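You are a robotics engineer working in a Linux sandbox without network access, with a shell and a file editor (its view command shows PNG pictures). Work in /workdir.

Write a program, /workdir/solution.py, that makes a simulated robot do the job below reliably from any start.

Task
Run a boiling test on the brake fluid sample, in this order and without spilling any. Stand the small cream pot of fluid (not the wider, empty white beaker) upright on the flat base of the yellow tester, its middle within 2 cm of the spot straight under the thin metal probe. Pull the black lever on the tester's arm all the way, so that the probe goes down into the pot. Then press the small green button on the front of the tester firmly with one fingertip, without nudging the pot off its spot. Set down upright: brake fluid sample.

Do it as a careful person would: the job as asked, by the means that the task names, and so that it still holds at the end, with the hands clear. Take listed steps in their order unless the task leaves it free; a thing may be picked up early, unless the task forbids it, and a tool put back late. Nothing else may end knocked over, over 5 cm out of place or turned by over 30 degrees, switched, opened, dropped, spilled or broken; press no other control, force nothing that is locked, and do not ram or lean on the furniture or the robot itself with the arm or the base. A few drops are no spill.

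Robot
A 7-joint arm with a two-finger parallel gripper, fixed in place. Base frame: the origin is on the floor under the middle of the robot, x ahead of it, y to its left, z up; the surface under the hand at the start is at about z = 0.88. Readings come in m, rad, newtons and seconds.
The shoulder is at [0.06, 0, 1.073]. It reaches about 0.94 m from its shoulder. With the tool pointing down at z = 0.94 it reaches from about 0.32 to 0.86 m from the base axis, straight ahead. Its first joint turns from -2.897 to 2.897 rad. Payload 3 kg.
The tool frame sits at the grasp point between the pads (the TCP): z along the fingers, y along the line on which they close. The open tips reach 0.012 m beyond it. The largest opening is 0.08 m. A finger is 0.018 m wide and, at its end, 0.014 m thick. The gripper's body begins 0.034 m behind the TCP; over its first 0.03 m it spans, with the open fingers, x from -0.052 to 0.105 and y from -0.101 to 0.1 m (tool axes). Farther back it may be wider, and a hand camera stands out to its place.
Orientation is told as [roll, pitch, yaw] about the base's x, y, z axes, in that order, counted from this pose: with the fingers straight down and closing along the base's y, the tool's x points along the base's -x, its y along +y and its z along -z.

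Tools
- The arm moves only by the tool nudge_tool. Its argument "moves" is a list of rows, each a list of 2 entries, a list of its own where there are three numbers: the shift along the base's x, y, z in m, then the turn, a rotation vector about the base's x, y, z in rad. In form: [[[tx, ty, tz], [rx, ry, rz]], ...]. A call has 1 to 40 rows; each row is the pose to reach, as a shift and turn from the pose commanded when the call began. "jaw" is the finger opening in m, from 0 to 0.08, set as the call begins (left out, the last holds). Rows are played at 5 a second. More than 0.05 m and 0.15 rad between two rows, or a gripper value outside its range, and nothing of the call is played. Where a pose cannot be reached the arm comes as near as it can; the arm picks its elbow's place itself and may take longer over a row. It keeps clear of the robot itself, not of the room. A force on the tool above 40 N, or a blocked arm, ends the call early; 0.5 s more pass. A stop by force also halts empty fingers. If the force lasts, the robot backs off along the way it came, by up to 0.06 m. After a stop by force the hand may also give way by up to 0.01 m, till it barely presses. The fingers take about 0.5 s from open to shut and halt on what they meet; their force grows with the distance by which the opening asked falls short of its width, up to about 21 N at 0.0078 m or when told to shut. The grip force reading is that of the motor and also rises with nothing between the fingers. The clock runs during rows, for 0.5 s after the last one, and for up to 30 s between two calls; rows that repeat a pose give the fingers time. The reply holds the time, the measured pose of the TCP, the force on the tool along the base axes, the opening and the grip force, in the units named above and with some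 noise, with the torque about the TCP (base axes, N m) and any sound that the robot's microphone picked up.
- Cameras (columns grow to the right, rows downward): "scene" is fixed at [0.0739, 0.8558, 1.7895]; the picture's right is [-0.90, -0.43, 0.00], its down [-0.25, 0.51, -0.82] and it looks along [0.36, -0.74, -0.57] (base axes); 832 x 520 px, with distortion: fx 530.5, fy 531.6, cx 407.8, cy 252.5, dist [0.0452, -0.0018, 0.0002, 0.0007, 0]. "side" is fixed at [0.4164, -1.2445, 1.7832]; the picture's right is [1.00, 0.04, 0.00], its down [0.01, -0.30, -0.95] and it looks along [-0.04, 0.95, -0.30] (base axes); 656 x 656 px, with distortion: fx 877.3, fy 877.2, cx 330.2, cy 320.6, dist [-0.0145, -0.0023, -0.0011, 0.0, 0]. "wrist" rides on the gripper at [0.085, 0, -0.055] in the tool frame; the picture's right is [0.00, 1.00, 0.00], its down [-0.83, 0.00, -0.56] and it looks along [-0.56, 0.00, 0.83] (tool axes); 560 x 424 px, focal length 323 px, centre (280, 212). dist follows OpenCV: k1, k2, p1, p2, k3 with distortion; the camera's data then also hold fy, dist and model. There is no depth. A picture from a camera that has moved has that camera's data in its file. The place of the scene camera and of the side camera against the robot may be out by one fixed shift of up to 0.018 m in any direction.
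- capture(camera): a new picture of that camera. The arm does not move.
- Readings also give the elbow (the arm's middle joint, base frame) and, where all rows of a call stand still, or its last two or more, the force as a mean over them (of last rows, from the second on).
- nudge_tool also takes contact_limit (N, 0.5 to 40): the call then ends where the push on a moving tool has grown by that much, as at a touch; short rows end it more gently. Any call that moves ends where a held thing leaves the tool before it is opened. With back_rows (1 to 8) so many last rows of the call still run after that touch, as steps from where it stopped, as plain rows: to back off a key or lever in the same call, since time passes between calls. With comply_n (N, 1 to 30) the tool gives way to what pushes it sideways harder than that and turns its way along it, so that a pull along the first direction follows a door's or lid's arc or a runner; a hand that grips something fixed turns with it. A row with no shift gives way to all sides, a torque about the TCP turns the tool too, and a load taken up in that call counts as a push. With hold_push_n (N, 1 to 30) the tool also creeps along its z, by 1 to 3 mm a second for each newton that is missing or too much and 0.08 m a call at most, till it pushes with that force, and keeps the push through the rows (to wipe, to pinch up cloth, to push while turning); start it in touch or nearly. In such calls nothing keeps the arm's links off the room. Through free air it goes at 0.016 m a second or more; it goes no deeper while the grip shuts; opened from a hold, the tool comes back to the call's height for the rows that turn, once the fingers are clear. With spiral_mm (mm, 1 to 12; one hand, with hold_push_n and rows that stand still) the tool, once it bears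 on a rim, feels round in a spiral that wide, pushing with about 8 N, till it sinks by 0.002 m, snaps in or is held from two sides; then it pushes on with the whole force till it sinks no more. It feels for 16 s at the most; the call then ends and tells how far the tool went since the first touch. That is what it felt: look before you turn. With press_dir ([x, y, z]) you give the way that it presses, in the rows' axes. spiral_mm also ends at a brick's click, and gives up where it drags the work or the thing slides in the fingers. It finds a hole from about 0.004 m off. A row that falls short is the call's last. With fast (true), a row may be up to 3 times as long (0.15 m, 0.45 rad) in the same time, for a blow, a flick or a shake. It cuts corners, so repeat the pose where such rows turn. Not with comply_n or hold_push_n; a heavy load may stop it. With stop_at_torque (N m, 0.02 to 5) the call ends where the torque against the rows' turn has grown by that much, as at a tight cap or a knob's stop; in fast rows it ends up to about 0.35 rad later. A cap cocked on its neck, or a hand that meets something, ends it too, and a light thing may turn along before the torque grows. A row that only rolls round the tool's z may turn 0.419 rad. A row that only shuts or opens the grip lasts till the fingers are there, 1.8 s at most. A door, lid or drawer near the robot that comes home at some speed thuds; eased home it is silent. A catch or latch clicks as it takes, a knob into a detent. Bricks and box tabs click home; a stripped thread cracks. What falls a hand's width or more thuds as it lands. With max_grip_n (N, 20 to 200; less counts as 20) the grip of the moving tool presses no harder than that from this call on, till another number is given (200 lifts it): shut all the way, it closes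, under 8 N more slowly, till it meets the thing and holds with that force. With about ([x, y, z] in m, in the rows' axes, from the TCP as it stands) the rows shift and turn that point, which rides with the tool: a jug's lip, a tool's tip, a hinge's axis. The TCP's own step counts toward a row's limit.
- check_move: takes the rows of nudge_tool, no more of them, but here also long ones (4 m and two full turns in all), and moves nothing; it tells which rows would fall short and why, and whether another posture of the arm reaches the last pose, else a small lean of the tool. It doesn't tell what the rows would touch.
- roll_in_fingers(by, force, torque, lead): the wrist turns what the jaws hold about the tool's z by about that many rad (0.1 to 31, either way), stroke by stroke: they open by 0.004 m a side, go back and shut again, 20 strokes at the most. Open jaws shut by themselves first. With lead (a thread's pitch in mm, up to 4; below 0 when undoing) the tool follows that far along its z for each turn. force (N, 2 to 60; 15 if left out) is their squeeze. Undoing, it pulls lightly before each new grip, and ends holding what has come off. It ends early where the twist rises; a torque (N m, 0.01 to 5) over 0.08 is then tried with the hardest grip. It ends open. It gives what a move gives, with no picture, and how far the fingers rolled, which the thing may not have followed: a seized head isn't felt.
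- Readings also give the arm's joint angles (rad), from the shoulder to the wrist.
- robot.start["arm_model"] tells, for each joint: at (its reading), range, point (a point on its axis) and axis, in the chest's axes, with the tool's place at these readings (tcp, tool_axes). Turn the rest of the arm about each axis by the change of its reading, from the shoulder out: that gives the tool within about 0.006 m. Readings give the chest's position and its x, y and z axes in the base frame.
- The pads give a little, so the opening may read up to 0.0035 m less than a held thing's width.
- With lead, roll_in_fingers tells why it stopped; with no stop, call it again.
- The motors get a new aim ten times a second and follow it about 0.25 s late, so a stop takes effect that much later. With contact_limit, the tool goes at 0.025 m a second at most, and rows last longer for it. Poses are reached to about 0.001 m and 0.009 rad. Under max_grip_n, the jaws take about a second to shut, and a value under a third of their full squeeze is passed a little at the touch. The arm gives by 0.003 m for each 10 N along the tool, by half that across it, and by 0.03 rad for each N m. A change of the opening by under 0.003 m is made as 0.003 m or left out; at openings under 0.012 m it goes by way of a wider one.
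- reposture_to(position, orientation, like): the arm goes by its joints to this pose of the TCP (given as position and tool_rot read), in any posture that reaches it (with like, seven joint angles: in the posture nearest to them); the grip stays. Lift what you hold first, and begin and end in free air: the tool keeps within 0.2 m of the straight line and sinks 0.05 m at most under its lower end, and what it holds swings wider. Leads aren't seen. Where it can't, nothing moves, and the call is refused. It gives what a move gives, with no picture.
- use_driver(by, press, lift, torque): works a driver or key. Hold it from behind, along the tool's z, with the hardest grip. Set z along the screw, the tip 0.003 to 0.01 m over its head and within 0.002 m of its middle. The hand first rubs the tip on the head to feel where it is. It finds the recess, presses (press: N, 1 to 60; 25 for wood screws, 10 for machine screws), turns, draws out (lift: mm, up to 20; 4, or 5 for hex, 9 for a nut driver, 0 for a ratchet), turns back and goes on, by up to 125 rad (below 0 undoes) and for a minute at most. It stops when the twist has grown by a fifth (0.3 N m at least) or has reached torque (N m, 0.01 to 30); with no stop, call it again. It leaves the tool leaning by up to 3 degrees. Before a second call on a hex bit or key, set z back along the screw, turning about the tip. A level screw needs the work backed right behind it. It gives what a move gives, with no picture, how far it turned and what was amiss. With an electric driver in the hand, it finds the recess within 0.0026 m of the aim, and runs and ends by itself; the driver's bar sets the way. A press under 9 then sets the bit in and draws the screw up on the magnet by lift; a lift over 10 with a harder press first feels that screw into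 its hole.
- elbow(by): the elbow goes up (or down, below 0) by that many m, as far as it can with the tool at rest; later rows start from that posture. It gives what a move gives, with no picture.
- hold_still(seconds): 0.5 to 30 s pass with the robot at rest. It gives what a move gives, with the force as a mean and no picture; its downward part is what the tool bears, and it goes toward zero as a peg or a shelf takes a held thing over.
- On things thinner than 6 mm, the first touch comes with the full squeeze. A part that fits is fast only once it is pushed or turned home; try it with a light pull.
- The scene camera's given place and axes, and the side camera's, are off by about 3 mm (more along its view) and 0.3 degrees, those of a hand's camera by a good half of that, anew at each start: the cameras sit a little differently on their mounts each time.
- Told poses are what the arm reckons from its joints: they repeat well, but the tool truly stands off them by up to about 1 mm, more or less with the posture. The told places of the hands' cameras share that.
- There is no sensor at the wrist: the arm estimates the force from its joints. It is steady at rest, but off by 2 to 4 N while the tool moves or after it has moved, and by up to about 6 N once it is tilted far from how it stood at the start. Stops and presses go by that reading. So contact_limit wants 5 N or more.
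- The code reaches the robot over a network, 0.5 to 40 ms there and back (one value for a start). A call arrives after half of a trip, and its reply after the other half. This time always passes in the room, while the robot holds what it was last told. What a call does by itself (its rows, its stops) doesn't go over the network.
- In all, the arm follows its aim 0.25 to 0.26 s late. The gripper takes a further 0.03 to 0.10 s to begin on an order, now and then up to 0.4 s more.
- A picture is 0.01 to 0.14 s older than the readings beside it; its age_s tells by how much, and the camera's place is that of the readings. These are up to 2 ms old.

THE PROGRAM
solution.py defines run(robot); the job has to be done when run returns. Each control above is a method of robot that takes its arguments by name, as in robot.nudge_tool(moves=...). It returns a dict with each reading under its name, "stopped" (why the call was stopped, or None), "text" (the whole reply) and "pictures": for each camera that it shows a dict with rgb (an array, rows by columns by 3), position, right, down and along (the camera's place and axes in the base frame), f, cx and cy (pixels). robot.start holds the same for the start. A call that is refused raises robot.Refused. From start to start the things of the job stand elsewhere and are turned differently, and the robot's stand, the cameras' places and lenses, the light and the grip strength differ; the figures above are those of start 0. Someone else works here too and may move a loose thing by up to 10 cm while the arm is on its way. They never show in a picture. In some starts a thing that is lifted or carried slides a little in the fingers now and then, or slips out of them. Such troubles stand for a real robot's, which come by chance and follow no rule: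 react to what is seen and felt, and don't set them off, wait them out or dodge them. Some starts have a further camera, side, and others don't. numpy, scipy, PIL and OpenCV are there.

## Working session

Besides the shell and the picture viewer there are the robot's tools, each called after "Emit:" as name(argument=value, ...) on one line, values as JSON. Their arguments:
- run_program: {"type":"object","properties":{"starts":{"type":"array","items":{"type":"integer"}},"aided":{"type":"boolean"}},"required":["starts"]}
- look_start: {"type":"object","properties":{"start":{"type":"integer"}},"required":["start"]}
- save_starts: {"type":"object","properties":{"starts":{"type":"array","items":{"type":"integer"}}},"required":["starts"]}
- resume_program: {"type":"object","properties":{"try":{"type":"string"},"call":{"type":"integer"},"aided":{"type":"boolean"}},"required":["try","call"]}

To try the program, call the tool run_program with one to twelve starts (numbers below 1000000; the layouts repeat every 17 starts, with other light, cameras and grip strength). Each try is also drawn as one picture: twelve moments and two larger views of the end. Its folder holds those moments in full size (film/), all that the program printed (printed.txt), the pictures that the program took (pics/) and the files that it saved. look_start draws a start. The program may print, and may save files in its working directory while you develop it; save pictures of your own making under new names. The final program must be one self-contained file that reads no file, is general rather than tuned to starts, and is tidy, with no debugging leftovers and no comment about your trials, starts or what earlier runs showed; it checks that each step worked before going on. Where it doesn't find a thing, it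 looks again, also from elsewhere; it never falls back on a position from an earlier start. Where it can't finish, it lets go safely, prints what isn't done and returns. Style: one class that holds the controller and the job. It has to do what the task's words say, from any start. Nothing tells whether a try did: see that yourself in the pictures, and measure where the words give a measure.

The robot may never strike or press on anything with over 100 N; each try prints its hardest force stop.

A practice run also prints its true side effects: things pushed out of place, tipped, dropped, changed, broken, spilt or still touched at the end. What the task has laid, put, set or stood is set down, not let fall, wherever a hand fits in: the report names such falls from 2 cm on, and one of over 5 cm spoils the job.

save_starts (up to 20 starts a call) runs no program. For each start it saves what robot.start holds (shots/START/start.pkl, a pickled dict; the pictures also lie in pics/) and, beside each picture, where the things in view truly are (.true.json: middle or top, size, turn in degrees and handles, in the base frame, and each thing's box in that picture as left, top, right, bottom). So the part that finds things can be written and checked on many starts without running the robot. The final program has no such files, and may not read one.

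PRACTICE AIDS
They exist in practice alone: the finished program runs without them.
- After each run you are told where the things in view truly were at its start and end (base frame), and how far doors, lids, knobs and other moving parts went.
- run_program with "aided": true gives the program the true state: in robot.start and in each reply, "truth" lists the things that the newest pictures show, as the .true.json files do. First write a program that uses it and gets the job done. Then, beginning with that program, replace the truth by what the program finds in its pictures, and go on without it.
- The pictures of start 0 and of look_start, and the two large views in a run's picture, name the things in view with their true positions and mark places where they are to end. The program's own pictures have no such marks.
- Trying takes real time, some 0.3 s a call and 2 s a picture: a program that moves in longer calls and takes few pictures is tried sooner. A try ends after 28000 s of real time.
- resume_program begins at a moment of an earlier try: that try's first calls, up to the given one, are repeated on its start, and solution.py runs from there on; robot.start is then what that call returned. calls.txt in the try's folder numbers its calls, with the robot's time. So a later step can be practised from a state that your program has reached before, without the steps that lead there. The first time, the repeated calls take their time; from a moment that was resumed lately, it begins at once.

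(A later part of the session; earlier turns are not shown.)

Emit:
run_program(starts=[14,4,5,6,10,11,13,15,16,17,18,25], aided=true)

```text
start 14: the program ran to its end; ended at 134 s after 77 calls; force stops 0; side effects: none; picture: runs/010_start14/film.png
truly, at the start (base frame, m): brake fluid sample pot middle [0.379, 0.616, 0.908], turned -175.0 degrees; brake fluid tester seat top [0.53, 0.55, 0.97], turned -90.0 degrees; brake fluid tester probe lever middle [0.541, 0.498, 1.288], turned to 0.0 degrees (shut 0.0, open 75.0); brake fluid tester start button middle [0.4, 0.465, 0.935], slid to -0.0 (shut 0.0, open 0.004)
truly, at the end (base frame, m): brake fluid sample pot middle [0.53, 0.549, 0.997], turned -175.0 degrees; brake fluid tester seat top [0.53, 0.55, 0.97], turned -90.0 degrees; brake fluid tester probe lever middle [0.507, 0.498, 1.217], turned to 74.5 degrees (shut 0.0, open 75.0); brake fluid tester start button middle [0.4, 0.465, 0.935], slid to -0.0 (shut 0.0, open 0.004); sample beaker middle [0.32, 0.735, 0.91], turned 0.0 degrees; brake fluid tester probe middle [0.53, 0.55, 1.076], slid to 0.1213 (shut 0.0, open 0.122)
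truly, parts that move: brake fluid tester probe lever turns from 0 (shut) to 75 (open) degrees: 0 at the start, 0 to 74.5 on the way, 74.5 at the end; brake fluid tester start button slides from 0 (shut) to 4 (open) mm: -0 at the start, -0 to 4 on the way, -0 at the end; brake fluid tester probe slides from 0 (shut) to 122 (open) mm: 0 at the start, 0 to 121.3 on the way, 121.3 at the end
Done: the pot stands under the lowered probe and the test has run.
{'survey': 2, 'pick_pot': 2, 'carry_pot': 2}

start 4: the program ran to its end; ended at 110 s after 60 calls; force stops 0; side effects: none; picture: runs/010_start4/film.png
truly, at the start (base frame, m): brake fluid sample pot middle [0.479, 0.528, 0.908], turned 76.0 degrees; brake fluid tester seat top [0.63, 0.35, 0.97], turned -90.0 degrees; brake fluid tester probe lever middle [0.641, 0.298, 1.288], turned to 0.0 degrees (shut 0.0, open 75.0); brake fluid tester start button middle [0.5, 0.265, 0.935], slid to -0.0 (shut 0.0, open 0.004)
truly, at the end (base frame, m): brake fluid sample pot middle [0.63, 0.35, 0.997], turned 83.0 degrees; brake fluid tester seat top [0.63, 0.35, 0.97], turned -90.0 degrees; brake fluid tester probe lever middle [0.607, 0.298, 1.217], turned to 74.5 degrees (shut 0.0, open 75.0); brake fluid tester start button middle [0.5, 0.265, 0.935], slid to -0.0 (shut 0.0, open 0.004); brake fluid tester probe middle [0.63, 0.35, 1.076], slid to 0.1212 (shut 0.0, open 0.122); sample beaker middle [0.451, 0.7, 0.91], turned 0.0 degrees
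truly, parts that move: brake fluid tester probe lever turns from 0 (shut) to 75 (open) degrees: 0 at the start, 0 to 74.5 on the way, 74.5 at the end; brake fluid tester start button slides from 0 (shut) to 4 (open) mm: -0 at the start, -0 to 4 on the way, -0 at the end; brake fluid tester probe slides from 0 (shut) to 122 (open) mm: 0 at the start, 0 to 121.2 on the way, 121.2 at the end
Done: the pot stands under the lowered probe and the test has run.
{'survey': 2, 'pick_pot': 1, 'carry_pot': 1}

start 5: the program ran to its end; ended at 107 s after 62 calls; force stops 0; side effects: none; picture: runs/010_start5/film.png
truly, at the start (base frame, m): brake fluid sample pot middle [0.56, 0.007, 0.908], turned 8.0 degrees; brake fluid tester seat top [0.728, -0.163, 0.97], turned -135.0 degrees; brake fluid tester probe lever middle [0.699, -0.207, 1.288], turned to 0.0 degrees (shut 0.0, open 75.0); brake fluid tester start button middle [0.576, -0.131, 0.935], slid to -0.0 (shut 0.0, open 0.004)
truly, at the end (base frame, m): brake fluid sample pot middle [0.729, -0.162, 0.997], turned 8.0 degrees; brake fluid tester seat top [0.728, -0.163, 0.97], turned -135.0 degrees; brake fluid tester probe lever middle [0.675, -0.183, 1.217], turned to 74.5 degrees (shut 0.0, open 75.0); brake fluid tester start button middle [0.576, -0.131, 0.935], slid to -0.0 (shut 0.0, open 0.004); brake fluid tester probe middle [0.728, -0.163, 1.076], slid to 0.1213 (shut 0.0, open 0.122); sample beaker middle [0.716, 0.122, 0.91], turned -45.0 degrees
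truly, parts that move: brake fluid tester probe lever turns from 0 (shut) to 75 (open) degrees: 0 at the start, 0 to 74.6 on the way, 74.5 at the end; brake fluid tester start button slides from 0 (shut) to 4 (open) mm: -0 at the start, -0 to 4 on the way, -0 at the end; brake fluid tester probe slides from 0 (shut) to 122 (open) mm: 0 at the start, 0 to 121.3 on the way, 121.3 at the end
Done: the pot stands under the lowered probe and the test has run.
{'survey': 2, 'pick_pot': 1, 'carry_pot': 1}

start 6: the program ran to its end; ended at 166 s after 97 calls; force stops 0; side effects: none; picture: runs/010_start6/film.png
truly, at the start (base frame, m): brake fluid sample pot middle [0.406, 0.606, 0.908], turned 117.0 degrees; brake fluid tester seat top [0.58, 0.4, 0.97], turned -90.0 degrees; brake fluid tester probe lever middle [0.591, 0.348, 1.288], turned to 0.0 degrees (shut 0.0, open 75.0); brake fluid tester start button middle [0.45, 0.315, 0.935], slid to -0.0 (shut 0.0, open 0.004)
truly, at the end (base frame, m): brake fluid sample pot middle [0.581, 0.401, 0.997], turned 101.0 degrees; brake fluid tester seat top [0.58, 0.4, 0.97], turned -90.0 degrees; brake fluid tester probe lever middle [0.557, 0.348, 1.217], turned to 74.5 degrees (shut 0.0, open 75.0); brake fluid tester start button middle [0.45, 0.315, 0.935], slid to -0.0 (shut 0.0, open 0.004); brake fluid tester probe middle [0.58, 0.4, 1.076], slid to 0.1213 (shut 0.0, open 0.122)
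truly, parts that move: brake fluid tester probe lever turns from 0 (shut) to 75 (open) degrees: 0 at the start, 0 to 74.6 on the way, 74.5 at the end; brake fluid tester start button slides from 0 (shut) to 4 (open) mm: -0 at the start, -0 to 4 on the way, -0 at the end; brake fluid tester probe slides from 0 (shut) to 122 (open) mm: 0 at the start, 0 to 121.3 on the way, 121.3 at the end
Done: the pot stands under the lowered probe and the test has run.
{'survey': 4, 'pick_pot': 3, 'carry_pot': 3}

start 10: the program ran to its end; ended at 106 s after 61 calls; force stops 0; side effects: none; picture: runs/010_start10/film.png
truly, at the start (base frame, m): brake fluid sample pot middle [0.392, 0.524, 0.908], turned -128.0 degrees; brake fluid tester seat top [0.58, 0.4, 0.97], turned -90.0 degrees; brake fluid tester probe lever middle [0.591, 0.348, 1.288], turned to 0.0 degrees (shut 0.0, open 75.0); brake fluid tester start button middle [0.45, 0.315, 0.935], slid to -0.0 (shut 0.0, open 0.004)
truly, at the end (base frame, m): brake fluid sample pot middle [0.582, 0.401, 0.997], turned -170.0 degrees; brake fluid tester seat top [0.58, 0.4, 0.97], turned -90.0 degrees; brake fluid tester probe lever middle [0.557, 0.348, 1.217], turned to 74.5 degrees (shut 0.0, open 75.0); brake fluid tester start button middle [0.45, 0.315, 0.935], slid to -0.0 (shut 0.0, open 0.004); brake fluid tester probe middle [0.58, 0.4, 1.076], slid to 0.1212 (shut 0.0, open 0.122); sample beaker middle [0.37, 0.616, 0.91], turned 0.0 degrees
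truly, parts that move: brake fluid tester probe lever turns from 0 (shut) to 75 (open) degrees: 0 at the start, 0 to 74.5 on the way, 74.5 at the end; brake fluid tester start button slides from 0 (shut) to 4 (open) mm: -0 at the start, -0 to 3.6 on the way, -0 at the end; brake fluid tester probe slides from 0 (shut) to 122 (open) mm: 0 at the start, 0 to 121.2 on the way, 121.2 at the end
Done: the pot stands under the lowered probe and the test has run.
{'survey': 2, 'pick_pot': 1, 'carry_pot': 1}

start 11: the program ran to its end; ended at 117 s after 67 calls; force stops 0; side effects: none; picture: runs/010_start11/film.png
truly, at the start (base frame, m): brake fluid sample pot middle [0.327, 0.628, 0.908], turned -97.0 degrees; brake fluid tester seat top [0.58, 0.4, 0.97], turned -90.0 degrees; brake fluid tester probe lever middle [0.591, 0.348, 1.288], turned to 0.0 degrees (shut 0.0, open 75.0); brake fluid tester start button middle [0.45, 0.315, 0.935], slid to -0.0 (shut 0.0, open 0.004)
truly, at the end (base frame, m): brake fluid sample pot middle [0.581, 0.402, 0.997], turned -98.0 degrees; brake fluid tester seat top [0.58, 0.4, 0.97], turned -90.0 degrees; brake fluid tester probe lever middle [0.557, 0.348, 1.217], turned to 74.5 degrees (shut 0.0, open 75.0); brake fluid tester start button middle [0.45, 0.315, 0.935], slid to -0.0 (shut 0.0, open 0.004); brake fluid tester probe middle [0.58, 0.4, 1.076], slid to 0.1213 (shut 0.0, open 0.122)
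truly, parts that move: brake fluid tester probe lever turns from 0 (shut) to 75 (open) degrees: 0 at the start, 0 to 74.5 on the way, 74.5 at the end; brake fluid tester start button slides from 0 (shut) to 4 (open) mm: -0 at the start, -0 to 4 on the way, -0 at the end; brake fluid tester probe slides from 0 (shut) to 122 (open) mm: 0 at the start, 0 to 121.3 on the way, 121.3 at the end
Done: the pot stands under the lowered probe and the test has run.
{'survey': 2, 'pick_pot': 1, 'carry_pot': 1}

start 13: the program ran to its end; ended at 117 s after 67 calls; force stops 0; side effects: none; picture: runs/010_start13/film.png
truly, at the start (base frame, m): brake fluid sample pot middle [0.348, 0.656, 0.908], turned -79.0 degrees; brake fluid tester seat top [0.58, 0.4, 0.97], turned -90.0 degrees; brake fluid tester probe lever middle [0.591, 0.348, 1.288], turned to 0.0 degrees (shut 0.0, open 75.0); brake fluid tester start button middle [0.45, 0.315, 0.935], slid to -0.0 (shut 0.0, open 0.004)
truly, at the end (base frame, m): brake fluid sample pot middle [0.58, 0.401, 0.997], turned -77.0 degrees; brake fluid tester seat top [0.58, 0.4, 0.97], turned -90.0 degrees; brake fluid tester probe lever middle [0.557, 0.348, 1.217], turned to 74.5 degrees (shut 0.0, open 75.0); brake fluid tester start button middle [0.45, 0.315, 0.935], slid to -0.0 (shut 0.0, open 0.004); brake fluid tester probe middle [0.58, 0.4, 1.076], slid to 0.1213 (shut 0.0, open 0.122)
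truly, parts that move: brake fluid tester probe lever turns from 0 (shut) to 75 (open) degrees: 0 at the start, 0 to 74.6 on the way, 74.5 at the end; brake fluid tester start button slides from 0 (shut) to 4 (open) mm: -0 at the start, -0 to 4 on the way, -0 at the end; brake fluid tester probe slides from 0 (shut) to 122 (open) mm: 0 at the start, 0 to 121.3 on the way, 121.3 at the end
Done: the pot stands under the lowered probe and the test has run.
{'survey': 2, 'pick_pot': 1, 'carry_pot': 1}

start 15: the program ran to its end; ended at 113 s after 61 calls; force stops 0; side effects: none; picture: runs/010_start15/film.png
truly, at the start (base frame, m): brake fluid sample pot middle [0.366, 0.53, 0.908], turned 54.0 degrees; brake fluid tester seat top [0.58, 0.35, 0.97], turned -90.0 degrees; brake fluid tester probe lever middle [0.591, 0.298, 1.288], turned to 0.0 degrees (shut 0.0, open 75.0); brake fluid tester start button middle [0.45, 0.265, 0.935], slid to -0.0 (shut 0.0, open 0.004)
truly, at the end (base frame, m): brake fluid sample pot middle [0.581, 0.351, 0.997], turned 46.0 degrees; brake fluid tester seat top [0.58, 0.35, 0.97], turned -90.0 degrees; brake fluid tester probe lever middle [0.557, 0.298, 1.217], turned to 74.5 degrees (shut 0.0, open 75.0); brake fluid tester start button middle [0.45, 0.265, 0.935], slid to -0.0 (shut 0.0, open 0.004); brake fluid tester probe middle [0.58, 0.35, 1.076], slid to 0.1213 (shut 0.0, open 0.122); sample beaker middle [0.37, 0.671, 0.91], turned 0.0 degrees
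truly, parts that move: brake fluid tester probe lever turns from 0 (shut) to 75 (open) degrees: 0 at the start, 0 to 74.6 on the way, 74.5 at the end; brake fluid tester start button slides from 0 (shut) to 4 (open) mm: -0 at the start, -0 to 3.9 on the way, -0 at the end; brake fluid tester probe slides from 0 (shut) to 122 (open) mm: 0 at the start, 0 to 121.3 on the way, 121.3 at the end
Done: the pot stands under the lowered probe and the test has run.
{'survey': 2, 'pick_pot': 1, 'carry_pot': 1}

start 16: the program ran to its end; ended at 109 s after 62 calls; force stops 0; side effects: none; picture: runs/010_start16/film.png
truly, at the start (base frame, m): brake fluid sample pot middle [0.273, 0.599, 0.908], turned -117.0 degrees; brake fluid tester seat top [0.53, 0.55, 0.97], turned -90.0 degrees; brake fluid tester probe lever middle [0.541, 0.498, 1.288], turned to 0.0 degrees (shut 0.0, open 75.0); brake fluid tester start button middle [0.4, 0.465, 0.935], slid to -0.0 (shut 0.0, open 0.004)
truly, at the end (base frame, m): brake fluid sample pot middle [0.532, 0.549, 0.997], turned -117.0 degrees; brake fluid tester seat top [0.53, 0.55, 0.97], turned -90.0 degrees; brake fluid tester probe lever middle [0.507, 0.498, 1.217], turned to 74.5 degrees (shut 0.0, open 75.0); brake fluid tester start button middle [0.4, 0.465, 0.935], slid to -0.0 (shut 0.0, open 0.004); brake fluid tester probe middle [0.53, 0.55, 1.076], slid to 0.1212 (shut 0.0, open 0.122); sample beaker middle [0.32, 0.84, 0.91], turned 0.0 degrees
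truly, parts that move: brake fluid tester probe lever turns from 0 (shut) to 75 (open) degrees: 0 at the start, 0 to 74.5 on the way, 74.5 at the end; brake fluid tester start button slides from 0 (shut) to 4 (open) mm: -0 at the start, -0 to 3.9 on the way, -0 at the end; brake fluid tester probe slides from 0 (shut) to 122 (open) mm: 0 at the start, 0 to 121.2 on the way, 121.2 at the end
Done: the pot stands under the lowered probe and the test has run.
{'reposture': 1, 'survey': 2, 'pick_pot': 1, 'carry_pot': 1}

start 17: the program ran to its end; ended at 108 s after 60 calls; force stops 0; side effects: none; picture: runs/010_start17/film.png
truly, at the start (base frame, m): brake fluid sample pot middle [0.37, 0.343, 0.908], turned 70.0 degrees; brake fluid tester seat top [0.58, 0.35, 0.97], turned -90.0 degrees; brake fluid tester probe lever middle [0.591, 0.298, 1.288], turned to 0.0 degrees (shut 0.0, open 75.0); brake fluid tester start button middle [0.45, 0.265, 0.935], slid to -0.0 (shut 0.0, open 0.004)
truly, at the end (base frame, m): brake fluid sample pot middle [0.582, 0.35, 0.997], turned 69.0 degrees; brake fluid tester seat top [0.58, 0.35, 0.97], turned -90.0 degrees; brake fluid tester probe lever middle [0.557, 0.298, 1.217], turned to 74.5 degrees (shut 0.0, open 75.0); brake fluid tester start button middle [0.45, 0.265, 0.935], slid to -0.0 (shut 0.0, open 0.004); brake fluid tester probe middle [0.58, 0.35, 1.076], slid to 0.1212 (shut 0.0, open 0.122); sample beaker middle [0.37, 0.65, 0.91], turned 0.0 degrees
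truly, parts that move: brake fluid tester probe lever turns from 0 (shut) to 75 (open) degrees: 0 at the start, 0 to 74.5 on the way, 74.5 at the end; brake fluid tester start button slides from 0 (shut) to 4 (open) mm: -0 at the start, -0 to 4 on the way, -0 at the end; brake fluid tester probe slides from 0 (shut) to 122 (open) mm: 0 at the start, 0 to 121.2 on the way, 121.2 at the end
Done: the pot stands under the lowered probe and the test has run.
{'survey': 2, 'pick_pot': 1, 'carry_pot': 1}

start 18: the program ran to its end; ended at 136 s after 74 calls; force stops 0; side effects: none; picture: runs/010_start18/film.png
truly, at the start (base frame, m): brake fluid sample pot middle [0.666, -0.452, 0.908], turned -58.0 degrees; brake fluid tester seat top [0.45, -0.63, 0.97], turned 180.0 degrees; brake fluid tester probe lever middle [0.398, -0.641, 1.288], turned to 0.0 degrees (shut 0.0, open 75.0); brake fluid tester start button middle [0.365, -0.5, 0.935], slid to -0.0 (shut 0.0, open 0.004)
truly, at the end (base frame, m): brake fluid sample pot middle [0.45, -0.629, 0.997], turned -59.0 degrees; brake fluid tester seat top [0.45, -0.63, 0.97], turned 180.0 degrees; brake fluid tester probe lever middle [0.398, -0.607, 1.217], turned to 74.5 degrees (shut 0.0, open 75.0); brake fluid tester start button middle [0.365, -0.5, 0.935], slid to -0.0 (shut 0.0, open 0.004); brake fluid tester probe middle [0.45, -0.63, 1.076], slid to 0.1213 (shut 0.0, open 0.122); sample beaker middle [0.83, -0.42, 0.91], turned -90.0 degrees
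truly, parts that move: brake fluid tester probe lever turns from 0 (shut) to 75 (open) degrees: 0 at the start, 0 to 74.6 on the way, 74.5 at the end; brake fluid tester start button slides from 0 (shut) to 4 (open) mm: -0 at the start, -0 to 4 on the way, -0 at the end; brake fluid tester probe slides from 0 (shut) to 122 (open) mm: 0 at the start, 0 to 121.3 on the way, 121.3 at the end
Done: the pot stands under the lowered probe and the test has run.
{'survey': 3, 'pick_pot': 2, 'carry_pot': 2}

start 25: the program ran to its end; ended at 116 s after 67 calls; force stops 0; side effects: none; picture: runs/010_start25/film.png
truly, at the start (base frame, m): brake fluid sample pot middle [0.477, 0.552, 0.908], turned 152.0 degrees; brake fluid tester seat top [0.73, 0.35, 0.97], turned -90.0 degrees; brake fluid tester probe lever middle [0.741, 0.298, 1.288], turned to 0.0 degrees (shut 0.0, open 75.0); brake fluid tester start button middle [0.6, 0.265, 0.935], slid to -0.0 (shut 0.0, open 0.004)
truly, at the end (base frame, m): brake fluid sample pot middle [0.732, 0.35, 0.997], turned 153.0 degrees; brake fluid tester seat top [0.73, 0.35, 0.97], turned -90.0 degrees; brake fluid tester probe lever middle [0.707, 0.298, 1.217], turned to 74.5 degrees (shut 0.0, open 75.0); brake fluid tester start button middle [0.6, 0.265, 0.935], slid to -0.0 (shut 0.0, open 0.004); brake fluid tester probe middle [0.73, 0.35, 1.076], slid to 0.1213 (shut 0.0, open 0.122)
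truly, parts that move: brake fluid tester probe lever turns from 0 (shut) to 75 (open) degrees: 0 at the start, 0 to 74.6 on the way, 74.5 at the end; brake fluid tester start button slides from 0 (shut) to 4 (open) mm: -0 at the start, -0 to 4 on the way, -0 at the end; brake fluid tester probe slides from 0 (shut) to 122 (open) mm: 0 at the start, 0 to 121.3 on the way, 121.3 at the end
Done: the pot stands under the lowered probe and the test has run.
{'survey': 2, 'pick_pot': 1, 'carry_pot': 1}
```

```bash
cd /workdir && for s in 6 18; do echo == $s; grep -v capture runs/010_start$s/log.txt | sed -E 's/ q \[[^]]*\]//; s/nudge //' | cut -c1-300 | sed '/pull_lever/,$d'; done
```

```text
== 6
2.6 swing_to<find_tester 9 {} p [-0.2968, -0.2187, 0.6336] F [-1.1, -2.3, 1.8] w 0.0801 pot [-0.174, 0.206, 0.028] 0
  fit True [-0.0016 -0.0018] 0.07
8.5 travel<approach<view_from 25 {'jaw': 0.08} p [-0.2822, -0.0024, 0.2401] F [1.0, -3.8, 2.0] w 0.0801 pot [-0.174, 0.206, 0.028] 0
10.7 travel<approach<view_from 8 {'jaw': 0.08} p [-0.1259, -0.0026, 0.2007] F [0.4, -1.6, 0.4] w 0.0801 pot [-0.174, 0.206, 0.028] 0
  fit True [0.0008 0.0031] 0.19
13.7 travel<approach<view_from 12 {'jaw': 0.08} p [-0.2998, 0.002, 0.4209] F [-0.6, -1.0, 0.9] w 0.0801 pot [-0.174, 0.206, 0.028] 0
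  rim [-0.1735  0.2073  0.055 ] 0.025 0.97
  rim None None 0.31
18.0 travel<approach<view_from 8 {'jaw': 0.08} p [-0.2596, 0.1519, 0.3304] F [-1.1, -2.5, 0.9] w 0.0801 pot [-0.174, 0.206, 0.028] 0
  rim [-0.2108  0.4396  0.06  ] 0.0334 0.84
   survey None
22.7 travel<approach<seat_pot 10 {'jaw': 0.08} p [-0.1966, 0.2096, 0.1231] F [-0.5, -2.2, 2.4] w 0.0801 pot [-0.174, 0.206, 0.028] 0
  rim [-0.1755  0.206   0.055 ] 0.0251 0.98
27.3 pick_pot<seat_pot 18 {'contact_limit': 6} p [-0.178, 0.2089, 0.0431] F [0.9, -2.7, 1.6] w 0.0801 pot [-0.174, 0.206, 0.028] 0
  rim [-0.1743  0.2058  0.055 ] 0.0249 1.0
29.4 grip<pick_pot<seat_pot 4 {'jaw': 0.0} p [-0.178, 0.2089, 0.0432] F [0.6, -2.4, 1.7] w 0.0477 pot [-0.174, 0.208, 0.028] 1
   pick_pot True
31.7 carry_pot<seat_pot 10 {} p [-0.1949, 0.2095, 0.1502] F [0.5, -2.0, 0.0] w 0.0 pot [-0.187, 0.213, 0.028] 0 stopped in row 10: the held thing left the tool; the commanded pose is now the measured one
33.4 grip<let_go<carry_pot 4 {'jaw': 0.08} p [-0.1947, 0.2095, 0.1504] F [0.1, -2.1, 0.1] w 0.0801 pot [-0.187, 0.213, 0.028] 0
36.7 let_go<carry_pot<seat_pot 14 {'contact_limit': 8} p [-0.2518, 0.2093, 0.1911] F [0.1, -2.1, 0.8] w 0.0801 pot [-0.187, 0.213, 0.028] 0
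   carry_pot False
39.9 travel<approach<view_from 13 {'jaw': 0.08} p [-0.2997, 0.0017, 0.42] F [-0.5, -2.7, 0.3] w 0.0801 pot [-0.187, 0.213, 0.028] 0
  rim [-0.186   0.2142  0.055 ] 0.025 0.99
  rim None None 0.35
44.2 travel<approach<view_from 8 {'jaw': 0.08} p [-0.2596, 0.152, 0.3301] F [0.3, -2.4, 0.9] w 0.0801 pot [-0.187, 0.213, 0.028] 0
  rim [-0.2105  0.4393  0.06  ] 0.0332 0.87
   survey None
49.2 travel<approach<seat_pot 10 {'jaw': 0.08} p [-0.2089, 0.2167, 0.1231] F [-0.8, -3.5, 1.2] w 0.0801 pot [-0.187, 0.213, 0.028] 0
  rim [-0.1883  0.2125  0.055 ] 0.025 0.99
53.7 pick_pot<seat_pot 18 {'contact_limit': 6} p [-0.1906, 0.215, 0.0434] F [-0.6, -2.0, 1.2] w 0.0801 pot [-0.187, 0.213, 0.028] 0
  rim [-0.1875  0.2122  0.055 ] 0.0249 1.0
56.3 grip<pick_pot<seat_pot 4 {'jaw': 0.0} p [-0.1906, 0.2149, 0.0436] F [-0.5, -1.8, 1.2] w 0.0482 pot [-0.187, 0.214, 0.028] 0
   pick_pot True
58.2 carry_pot<seat_pot 10 {} p [-0.202, 0.2155, 0.1161] F [-0.5, -2.8, 2.3] w 0.0 pot [-0.189, 0.191, 0.028] 0 stopped in row 7: the held thing left the tool; the commanded pose is now the measured one
59.9 grip<let_go<carry_pot 4 {'jaw': 0.08} p [-0.202, 0.2156, 0.1161] F [-0.6, -3.0, 2.2] w 0.0801 pot [-0.189, 0.191, 0.028] 0
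63.2 let_go<carry_pot<seat_pot 14 {'contact_limit': 8} p [-0.2586, 0.2153, 0.1564] F [-0.6, -2.8, 0.7] w 0.0801 pot [-0.189, 0.191, 0.028] 0
   carry_pot False
66.6 travel<approach<view_from 14 {'jaw': 0.08} p [-0.2994, 0.002, 0.4197] F [1.2, -1.4, 1.7] w 0.0801 pot [-0.189, 0.191, 0.028] 0
  rim [-0.1888  0.1923  0.055 ] 0.025 1.0
  rim None None 0.35
70.9 travel<approach<view_from 8 {'jaw': 0.08} p [-0.2594, 0.152, 0.3291] F [0.2, -2.7, 1.1] w 0.0801 pot [-0.189, 0.191, 0.028] 0
  rim [-0.2108  0.4398  0.06  ] 0.0332 0.87
   survey None
75.3 travel<approach<seat_pot 10 {'jaw': 0.08} p [-0.2116, 0.1954, 0.123] F [0.6, -2.7, 1.0] w 0.0801 pot [-0.189, 0.191, 0.028] 0
  rim [-0.1908  0.1911  0.055 ] 0.0251 0.97
80.0 pick_pot<seat_pot 18 {'contact_limit': 6} p [-0.1933, 0.1936, 0.0428] F [0.8, -2.5, 0.2] w 0.0801 pot [-0.189, 0.191, 0.028] 0
  rim [-0.19    0.1908  0.055 ] 0.025 1.0
82.6 grip<pick_pot<seat_pot 4 {'jaw': 0.0} p [-0.1931, 0.1934, 0.0428] F [0.6, -2.4, 0.3] w 0.0495 pot [-0.189, 0.192, 0.028] 0
   pick_pot True
85.1 carry_pot<seat_pot 10 {} p [-0.2114, 0.1945, 0.1582] F [-0.2, -2.4, 0.5] w 0.0495 pot [-0.208, 0.193, 0.143] 0
  rim [-0.2083  0.1927  0.1704] 0.025 1.0
90.6 carry_pot<seat_pot 22 {} p [-0.042, 0.0021, 0.1572] F [-1.4, -1.9, 0.2] w 0.0495 pot [-0.039, 0.001, 0.142] 0
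  rim [-0.0395  0.      0.1694] 0.025 1.0
92.5 carry_pot<seat_pot 4 {} p [-0.002, 0.0021, 0.1442] F [-1.6, -3.7, 0.6] w 0.0495 pot [0.001, 0.0, 0.129] 0
  rim [ 0.0002 -0.0001  0.1564] 0.025 1.0
93.8 travel<carry_pot<seat_pot 1 {} p [-0.0023, 0.0023, 0.1444] F [-1.5, -3.7, 0.7] w 0.0495 pot [0.001, 0.001, 0.129] 0
   carry_pot True
97.4 lower<set_pot_down<seat_pot 24 {'contact_limit': 5} p [-0.0022, 0.0022, 0.1328] F [-1.2, -2.1, 3.5] w 0.0495 pot [0.001, 0.001, 0.118] 0 stopped in row 15: the force on the tool changed by as much as was asked; the commanded pose now lies on the row's line, as far along as the tool got
98.9 grip<set_pot_down<seat_pot 4 {'jaw': 0.08} p [-0.0022, 0.0022, 0.1328] F [-1.1, -1.9, 3.0] w 0.0796 pot [0.001, 0.001, 0.118] 0
100.8 travel<set_pot_down<seat_pot 7 {} p [-0.0709, 0.002, 0.1788] F [-0.4, -2.2, 0.2] w 0.0796 pot [0.001, 0.001, 0.118] 0
  rim [0.0007 0.0003 0.145 ] 0.025 1.0
== 18
3.2 swing_to<find_tester 13 {} p [-0.343, -0.2757, 0.5998] F [0.6, 1.5, -0.4] w 0.08 pot [-0.178, 0.216, 0.028] 0
  fit True [-0.0012 -0.0026] 0.27
9.2 travel<approach<view_from 25 {'jaw': 0.08} p [-0.2812, -0.0044, 0.2401] F [-2.8, -0.5, 2.7] w 0.08 pot [-0.178, 0.216, 0.028] 0
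11.4 travel<approach<view_from 8 {'jaw': 0.08} p [-0.1262, -0.0028, 0.2] F [-0.1, 0.6, 1.7] w 0.08 pot [-0.178, 0.216, 0.028] 0
  fit True [-0.001   0.0007] 0.18
14.6 travel<approach<view_from 12 {'jaw': 0.08} p [-0.3015, -0.0007, 0.4204] F [-0.3, -0.4, 0.7] w 0.08 pot [-0.178, 0.216, 0.028] 0
  rim [-0.178   0.2167  0.055 ] 0.0249 0.98
  rim [-0.2108  0.3812  0.06  ] 0.033 0.77
   survey None
22.0 travel<approach<seat_pot 15 {'jaw': 0.08} p [-0.2033, 0.2161, 0.1226] F [-0.2, -3.1, 2.2] w 0.08 pot [-0.178, 0.216, 0.028] 0
  rim [-0.178   0.2162  0.055 ] 0.0254 0.97
26.6 pick_pot<seat_pot 18 {'contact_limit': 6} p [-0.1825, 0.2155, 0.0426] F [-0.9, 0.2, 3.3] w 0.08 pot [-0.178, 0.216, 0.028] 0
  rim [-0.1768  0.2165  0.055 ] 0.0251 1.0
28.9 grip<pick_pot<seat_pot 4 {'jaw': 0.0} p [-0.1828, 0.2156, 0.0428] F [-0.9, 0.2, 3.3] w 0.0491 pot [-0.178, 0.216, 0.028] 0
   pick_pot True
30.4 carry_pot<seat_pot 10 {} p [-0.193, 0.2167, 0.1016] F [0.4, -2.0, 2.6] w 0.0 pot [-0.195, 0.197, 0.028] 0 stopped in row 6: the held thing left the tool; the commanded pose is now the measured one
32.2 grip<let_go<carry_pot 4 {'jaw': 0.08} p [-0.1927, 0.2165, 0.1016] F [0.4, -1.5, 2.7] w 0.08 pot [-0.195, 0.197, 0.028] 0
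35.5 let_go<carry_pot<seat_pot 14 {'contact_limit': 8} p [-0.2496, 0.2171, 0.1421] F [-1.9, -2.3, 2.0] w 0.08 pot [-0.195, 0.197, 0.028] 0
   carry_pot False
38.9 travel<approach<view_from 14 {'jaw': 0.08} p [-0.3014, -0.0009, 0.4198] F [-0.4, -0.5, 1.8] w 0.08 pot [-0.195, 0.197, 0.028] 0
  rim [-0.1953  0.198   0.055 ] 0.025 0.95
  rim [-0.2108  0.3815  0.06  ] 0.0329 0.76
   survey None
46.3 travel<approach<seat_pot 15 {'jaw': 0.08} p [-0.2203, 0.1979, 0.1226] F [0.1, -0.9, 3.6] w 0.08 pot [-0.195, 0.197, 0.028] 0
  rim [-0.1953  0.1965  0.055 ] 0.0252 0.97
50.9 pick_pot<seat_pot 18 {'contact_limit': 6} p [-0.1996, 0.1966, 0.0433] F [-1.4, -0.4, 3.5] w 0.08 pot [-0.195, 0.197, 0.028] 0
  rim [-0.1938  0.1968  0.055 ] 0.0251 1.0
52.9 grip<pick_pot<seat_pot 4 {'jaw': 0.0} p [-0.1998, 0.1965, 0.0431] F [-1.2, -0.5, 3.4] w 0.0491 pot [-0.195, 0.197, 0.028] 0
   pick_pot True
55.4 carry_pot<seat_pot 10 {} p [-0.2201, 0.1976, 0.1582] F [-0.3, -1.0, 1.4] w 0.0491 pot [-0.215, 0.198, 0.143] 0
  rim [-0.214   0.1982  0.1701] 0.0252 1.0
61.3 carry_pot<seat_pot 22 {} p [-0.0458, -0.0008, 0.1574] F [1.0, -0.6, 1.5] w 0.0491 pot [-0.041, -0.001, 0.142] 0
  rim [-0.04   -0.0007  0.1697] 0.0251 1.0
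63.3 carry_pot<seat_pot 4 {} p [-0.0057, -0.0004, 0.1449] F [-0.9, -0.2, 2.4] w 0.0491 pot [-0.001, 0.0, 0.129] 0
  rim [-0.0002 -0.0002  0.1573] 0.0251 1.0
65.2 travel<carry_pot<seat_pot 1 {} p [-0.0059, -0.0005, 0.1446] F [-0.2, -0.3, 0.8] w 0.0491 pot [-0.001, 0.0, 0.129] 0
   carry_pot True
68.7 lower<set_pot_down<seat_pot 24 {'contact_limit': 5} p [-0.0054, -0.0006, 0.133] F [-1.1, -1.9, 4.3] w 0.0491 pot [-0.001, 0.0, 0.118] 0 stopped in row 15: the force on the tool changed by as much as was asked; the commanded pose now lies on the row's line, as far along as the tool got
70.2 grip<set_pot_down<seat_pot 4 {'jaw': 0.08} p [-0.0054, -0.0006, 0.1331] F [-1.0, -1.9, 4.1] w 0.08 pot [-0.001, 0.0, 0.118] 0
72.1 travel<set_pot_down<seat_pot 7 {} p [-0.0745, -0.0007, 0.1802] F [-0.9, -2.9, 1.1] w 0.08 pot [-0.001, 0.0, 0.118] 0
  rim [ 0.0001 -0.0003  0.145 ] 0.0252 1.0
```

```bash
cd /workdir && cat > dev/summ.py <<'E'
import sys,glob,re,numpy as np
for d in sorted(glob.glob('/workdir/runs/%s_start*'%sys.argv[1]),key=lambda d:int(d.split('start')[-1])):
    L=open(d+'/log.txt').read().split('\n')
    fit=[l for l in L if l.startswith('  fit')]
    rims=[l for l in L if l.startswith('  rim')]
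    pos=[float(l.split()[-1]) for l in rims if 'None' not in l]; neg=[float(l.split()[-1]) for l in rims if 'None None' in l]
    F=lambda l: np.array(eval(re.search(r' F (\[.*?\])',l).group(1)))
    g=[l for l in L if 'grip<pull_lever' in l]; sw=[l for l in L if ' swing_lever' in l]
    lev=[round(float(l.split()[2]),1) for l in L if 'lever seen' in l]
    st=[l.split()[2].split('<')[0]+':'+re.search(r'stopped in row \d+: ([^;]*)',l).group(1)[:40] for l in L if 'stopped in row' in l and not re.search(r' (lower<set_pot|press_button )',l)]
    low=[('stopped' in l) for l in L if ' lower<set_pot' in l]
    print(d.split('start')[-1],'fit',len(fit),fit[-1][11:] if fit else '','rim+',min(pos) if pos else None,'rim-',max(neg) if neg else None,
      'gripF',[round(float(np.linalg.norm(F(l)))) for l in g],'w',[re.search(r' w (\S+)',l).group(1) for l in g],'swingF',[round(float(np.linalg.norm(F(l)))) for l in (sw[:1]+sw[-1:])],len(sw),'lev',lev,'' if all(low) else 'NOTOUCH',st or '',
      'heard',[re.search(r'heard: (\w+)',l).group(1) for l in L if 'heard' in l],[l for l in L if 'REFUSED' in l] or '')
E
python dev/summ.py 010; python dev/summ.py 009; grep -v capture runs/010_start6/log.txt | sed -E 's/ q \[[^]]*\]//; s/nudge //; s/ pot \[[^]]*\] [0-9]+//' | cut -c1-200 | sed -n '/pull_lever/,$p'
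```

```text
4 fit 2 [-0.0018  0.001 ] 0.14 rim+ 0.83 rim- None gripF [5] w ['0.0218'] swingF [7, 14] 8 lev [0.5, 75.0]   heard ['click'] 
5 fit 2 [-0.0006  0.0021] 0.17 rim+ 0.94 rim- None gripF [1] w ['0.022'] swingF [4, 17] 10 lev [0.5, 74.5]   heard ['click'] 
6 fit 2 [0.0008 0.0031] 0.19 rim+ 0.84 rim- 0.35 gripF [5] w ['0.0218'] swingF [8, 18] 9 lev [0.5, 74.0]  ['carry_pot:the held thing left the tool', 'carry_pot:the held thing left the tool'] heard ['click'] 
10 fit 2 [ 0.0014 -0.0005] -0.13 rim+ 0.89 rim- None gripF [3] w ['0.0221'] swingF [12, 21] 9 lev [2.0, 75.5]   heard ['click'] 
11 fit 2 [-0.0014  0.0033] 0.26 rim+ 0.88 rim- 0.37 gripF [7] w ['0.0221'] swingF [9, 15] 9 lev [-1.5, 73.5]   heard ['click'] 
13 fit 2 [0.0005 0.0019] -0.13 rim+ 0.84 rim- 0.38 gripF [3] w ['0.0218'] swingF [10, 19] 9 lev [1.0, 74.0]   heard ['click'] 
14 fit 2 [-0.0011 -0.0008] -0.21 rim+ 0.63 rim- None gripF [2] w ['0.0219'] swingF [6, 15] 9 lev [0.5, 75.5]   heard ['click'] 
15 fit 2 [0.0007 0.0025] 0.17 rim+ 0.86 rim- None gripF [8] w ['0.0219'] swingF [9, 20] 9 lev [-0.5, 73.5]   heard ['click'] 
16 fit 2 [ 0.0013 -0.0012] -0.15 rim+ 0.83 rim- None gripF [3] w ['0.0218'] swingF [6, 15] 8 lev [1.0, 74.5]   heard ['click'] 
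17 fit 2 [ 0.0015 -0.0008] 0.08 rim+ 0.8 rim- None gripF [3] w ['0.0221'] swingF [7, 15] 8 lev [2.5, 73.5]   heard ['click'] 
18 fit 2 [-0.001   0.0007] 0.18 rim+ 0.76 rim- None gripF [2] w ['0.0218'] swingF [9, 18] 10 lev [0.5, 75.0]  ['carry_pot:the held thing left the tool'] heard ['click'] 
25 fit 2 [ 0.0021 -0.0005] -0.32 rim+ 0.84 rim- 0.35 gripF [0] w ['0.022'] swingF [4, 13] 9 lev [1.5, 75.0]   heard ['click'] 
2 fit 2 [0.0014 0.0016] 0.06 rim+ 0.83 rim- None gripF [4] w ['0.0218'] swingF [6, 13] 9 lev [0.0, 73.5]   heard ['click'] 
3 fit 2 [0.     0.0001] 0.11 rim+ 0.84 rim- None gripF [2] w ['0.0218'] swingF [5, 14] 9 lev [1.5, 73.5]   heard ['click'] 
7 fit 2 [0.0022 0.0014] 0.21 rim+ 0.88 rim- None gripF [4] w ['0.0219'] swingF [7, 15] 8 lev [1.0, 74.0]   heard ['click'] 
9 fit 2 [0.0019 0.0017] 0.11 rim+ 0.88 rim- None gripF [2] w ['0.022'] swingF [3, 12] 9 lev [1.5, 74.0]   heard ['click'] 
12 fit 2 [0.0018 0.0023] 0.07 rim+ 0.84 rim- None gripF [5] w ['0.0221'] swingF [9, 17] 8 lev [3.5, 74.0]   heard ['click'] 
14 fit 2 [-0.0012 -0.0006] -0.19 rim+ 0.94 rim- 0.08 gripF [] w [] swingF [] 0 lev []  ["swing_to:the arm was blocked (arm near the robot'"] heard [] 
108.2 travel<approach<pull_lever 28 {'jaw': 0.08} p [-0.0441, -0.0495, 0.5196] F [-0.4, -1.3, 0.8] w 0.0796
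  lever seen 0.5 hand 0.0
109.2 travel<pull_lever 1 {} p [-0.0455, -0.0489, 0.5187] F [0.3, -1.2, 1.3] w 0.0796
112.8 pull_lever 15 {'contact_limit': 8} p [-0.013, -0.0489, 0.4556] F [-1.5, -1.2, 1.8] w 0.0796
114.9 grip<pull_lever 4 {'jaw': 0.0} p [-0.0136, -0.0488, 0.4548] F [-4.5, -2.2, 1.2] w 0.0218 lev 0.1
121.2 swing_lever<pull_lever 29 {} p [-0.0776, -0.0487, 0.339] F [-3.3, -4.9, 5.4] w 0.022 lev 68.6
121.9 swing_lever<pull_lever 1 {} p [-0.0771, -0.0486, 0.3374] F [-3.0, -4.3, 4.9] w 0.022 lev 69.5
122.6 swing_lever<pull_lever 1 {} p [-0.0772, -0.0487, 0.3353] F [-1.2, -3.0, 7.8] w 0.022 lev 70.5
123.3 swing_lever<pull_lever 1 {} p [-0.0769, -0.0487, 0.3328] F [-1.9, -2.2, 5.5] w 0.022 lev 71.7
124.0 swing_lever<pull_lever 1 {} p [-0.0765, -0.0487, 0.3306] F [-3.6, -5.5, 4.7] w 0.022 lev 72.7
124.7 swing_lever<pull_lever 1 {} p [-0.0761, -0.0487, 0.3285] F [-3.5, -6.3, 4.5] w 0.022 lev 73.7
125.4 swing_lever<pull_lever 1 {} p [-0.0759, -0.0489, 0.3272] F [-4.9, -6.0, 6.1] w 0.022 lev 74.4
126.1 swing_lever<pull_lever 1 {} p [-0.0758, -0.0489, 0.3271] F [-7.1, -5.5, 10.5] w 0.022 lev 74.5
126.8 swing_lever<pull_lever 1 {} p [-0.0757, -0.0488, 0.327] F [-7.5, -5.5, 15.7] w 0.022 lev 74.6
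127.9 pull_lever 3 {'jaw': 0.08} p [-0.0743, -0.0491, 0.3273] F [-1.1, -4.4, 0.2] w 0.0801 lev 74.5
129.4 travel<pull_lever 5 {} p [-0.146, -0.0496, 0.3128] F [-0.6, -4.2, 0.9] w 0.0801 lev 74.5
  lever seen 74.0 hand 74.5485865467251
133.6 travel<approach<view_from 17 {'jaw': 0.08} p [-0.2998, 0.0023, 0.42] F [0.6, -1.9, 0.1] w 0.0801 lev 74.5
  rim [0.0023 0.0005 0.145 ] 0.0258 0.93
  rim None None 0.31
137.8 travel<approach<view_from 8 {'jaw': 0.08} p [-0.26, 0.1526, 0.3295] F [-0.2, -2.3, 0.7] w 0.0801 lev 74.5
  rim [-0.2103  0.4398  0.06  ] 0.0331 0.89
   survey None
142.7 travel<approach<press_button 16 {'jaw': 0.036} p [-0.1602, -0.107, 0.0527] F [-0.7, -2.7, 1.9] w 0.0356 lev 74.5
148.5 press_button 37 {'contact_limit': 26} p [-0.1467, -0.1074, 0.0528] F [-5.4, -3.6, 0.7] w 0.0356 lev 74.5 heard: click stopped in row 27: the force on the tool changed by as much as was asked; th
149.6 travel<press_button 3 {} p [-0.159, -0.1076, 0.0526] F [0.1, -2.3, 1.1] w 0.0356 lev 74.5
151.3 travel<press_button 6 {} p [-0.1798, -0.1073, 0.152] F [-0.4, -1.9, -0.1] w 0.0356 lev 74.5
153.3 travel<approach<view_from 7 {'jaw': 0.08} p [-0.258, 0.0026, 0.1996] F [0.1, -4.0, 1.0] w 0.0796 lev 74.5
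   lamp_lit False
159.8 hold_ await_result 0 {} p [-0.258, 0.0026, 0.1996] F [0.2, -3.9, 1.1] w 0.0796 lev 74.5
   lamp_lit False
166.3 hold_ await_result 0 {} p [-0.258, 0.0026, 0.1996] F [0.0, -3.9, 0.9] w 0.0796 lev 74.5
   lamp_lit True
  rim [0.003 0.001 0.145] 0.0256 0.93
```

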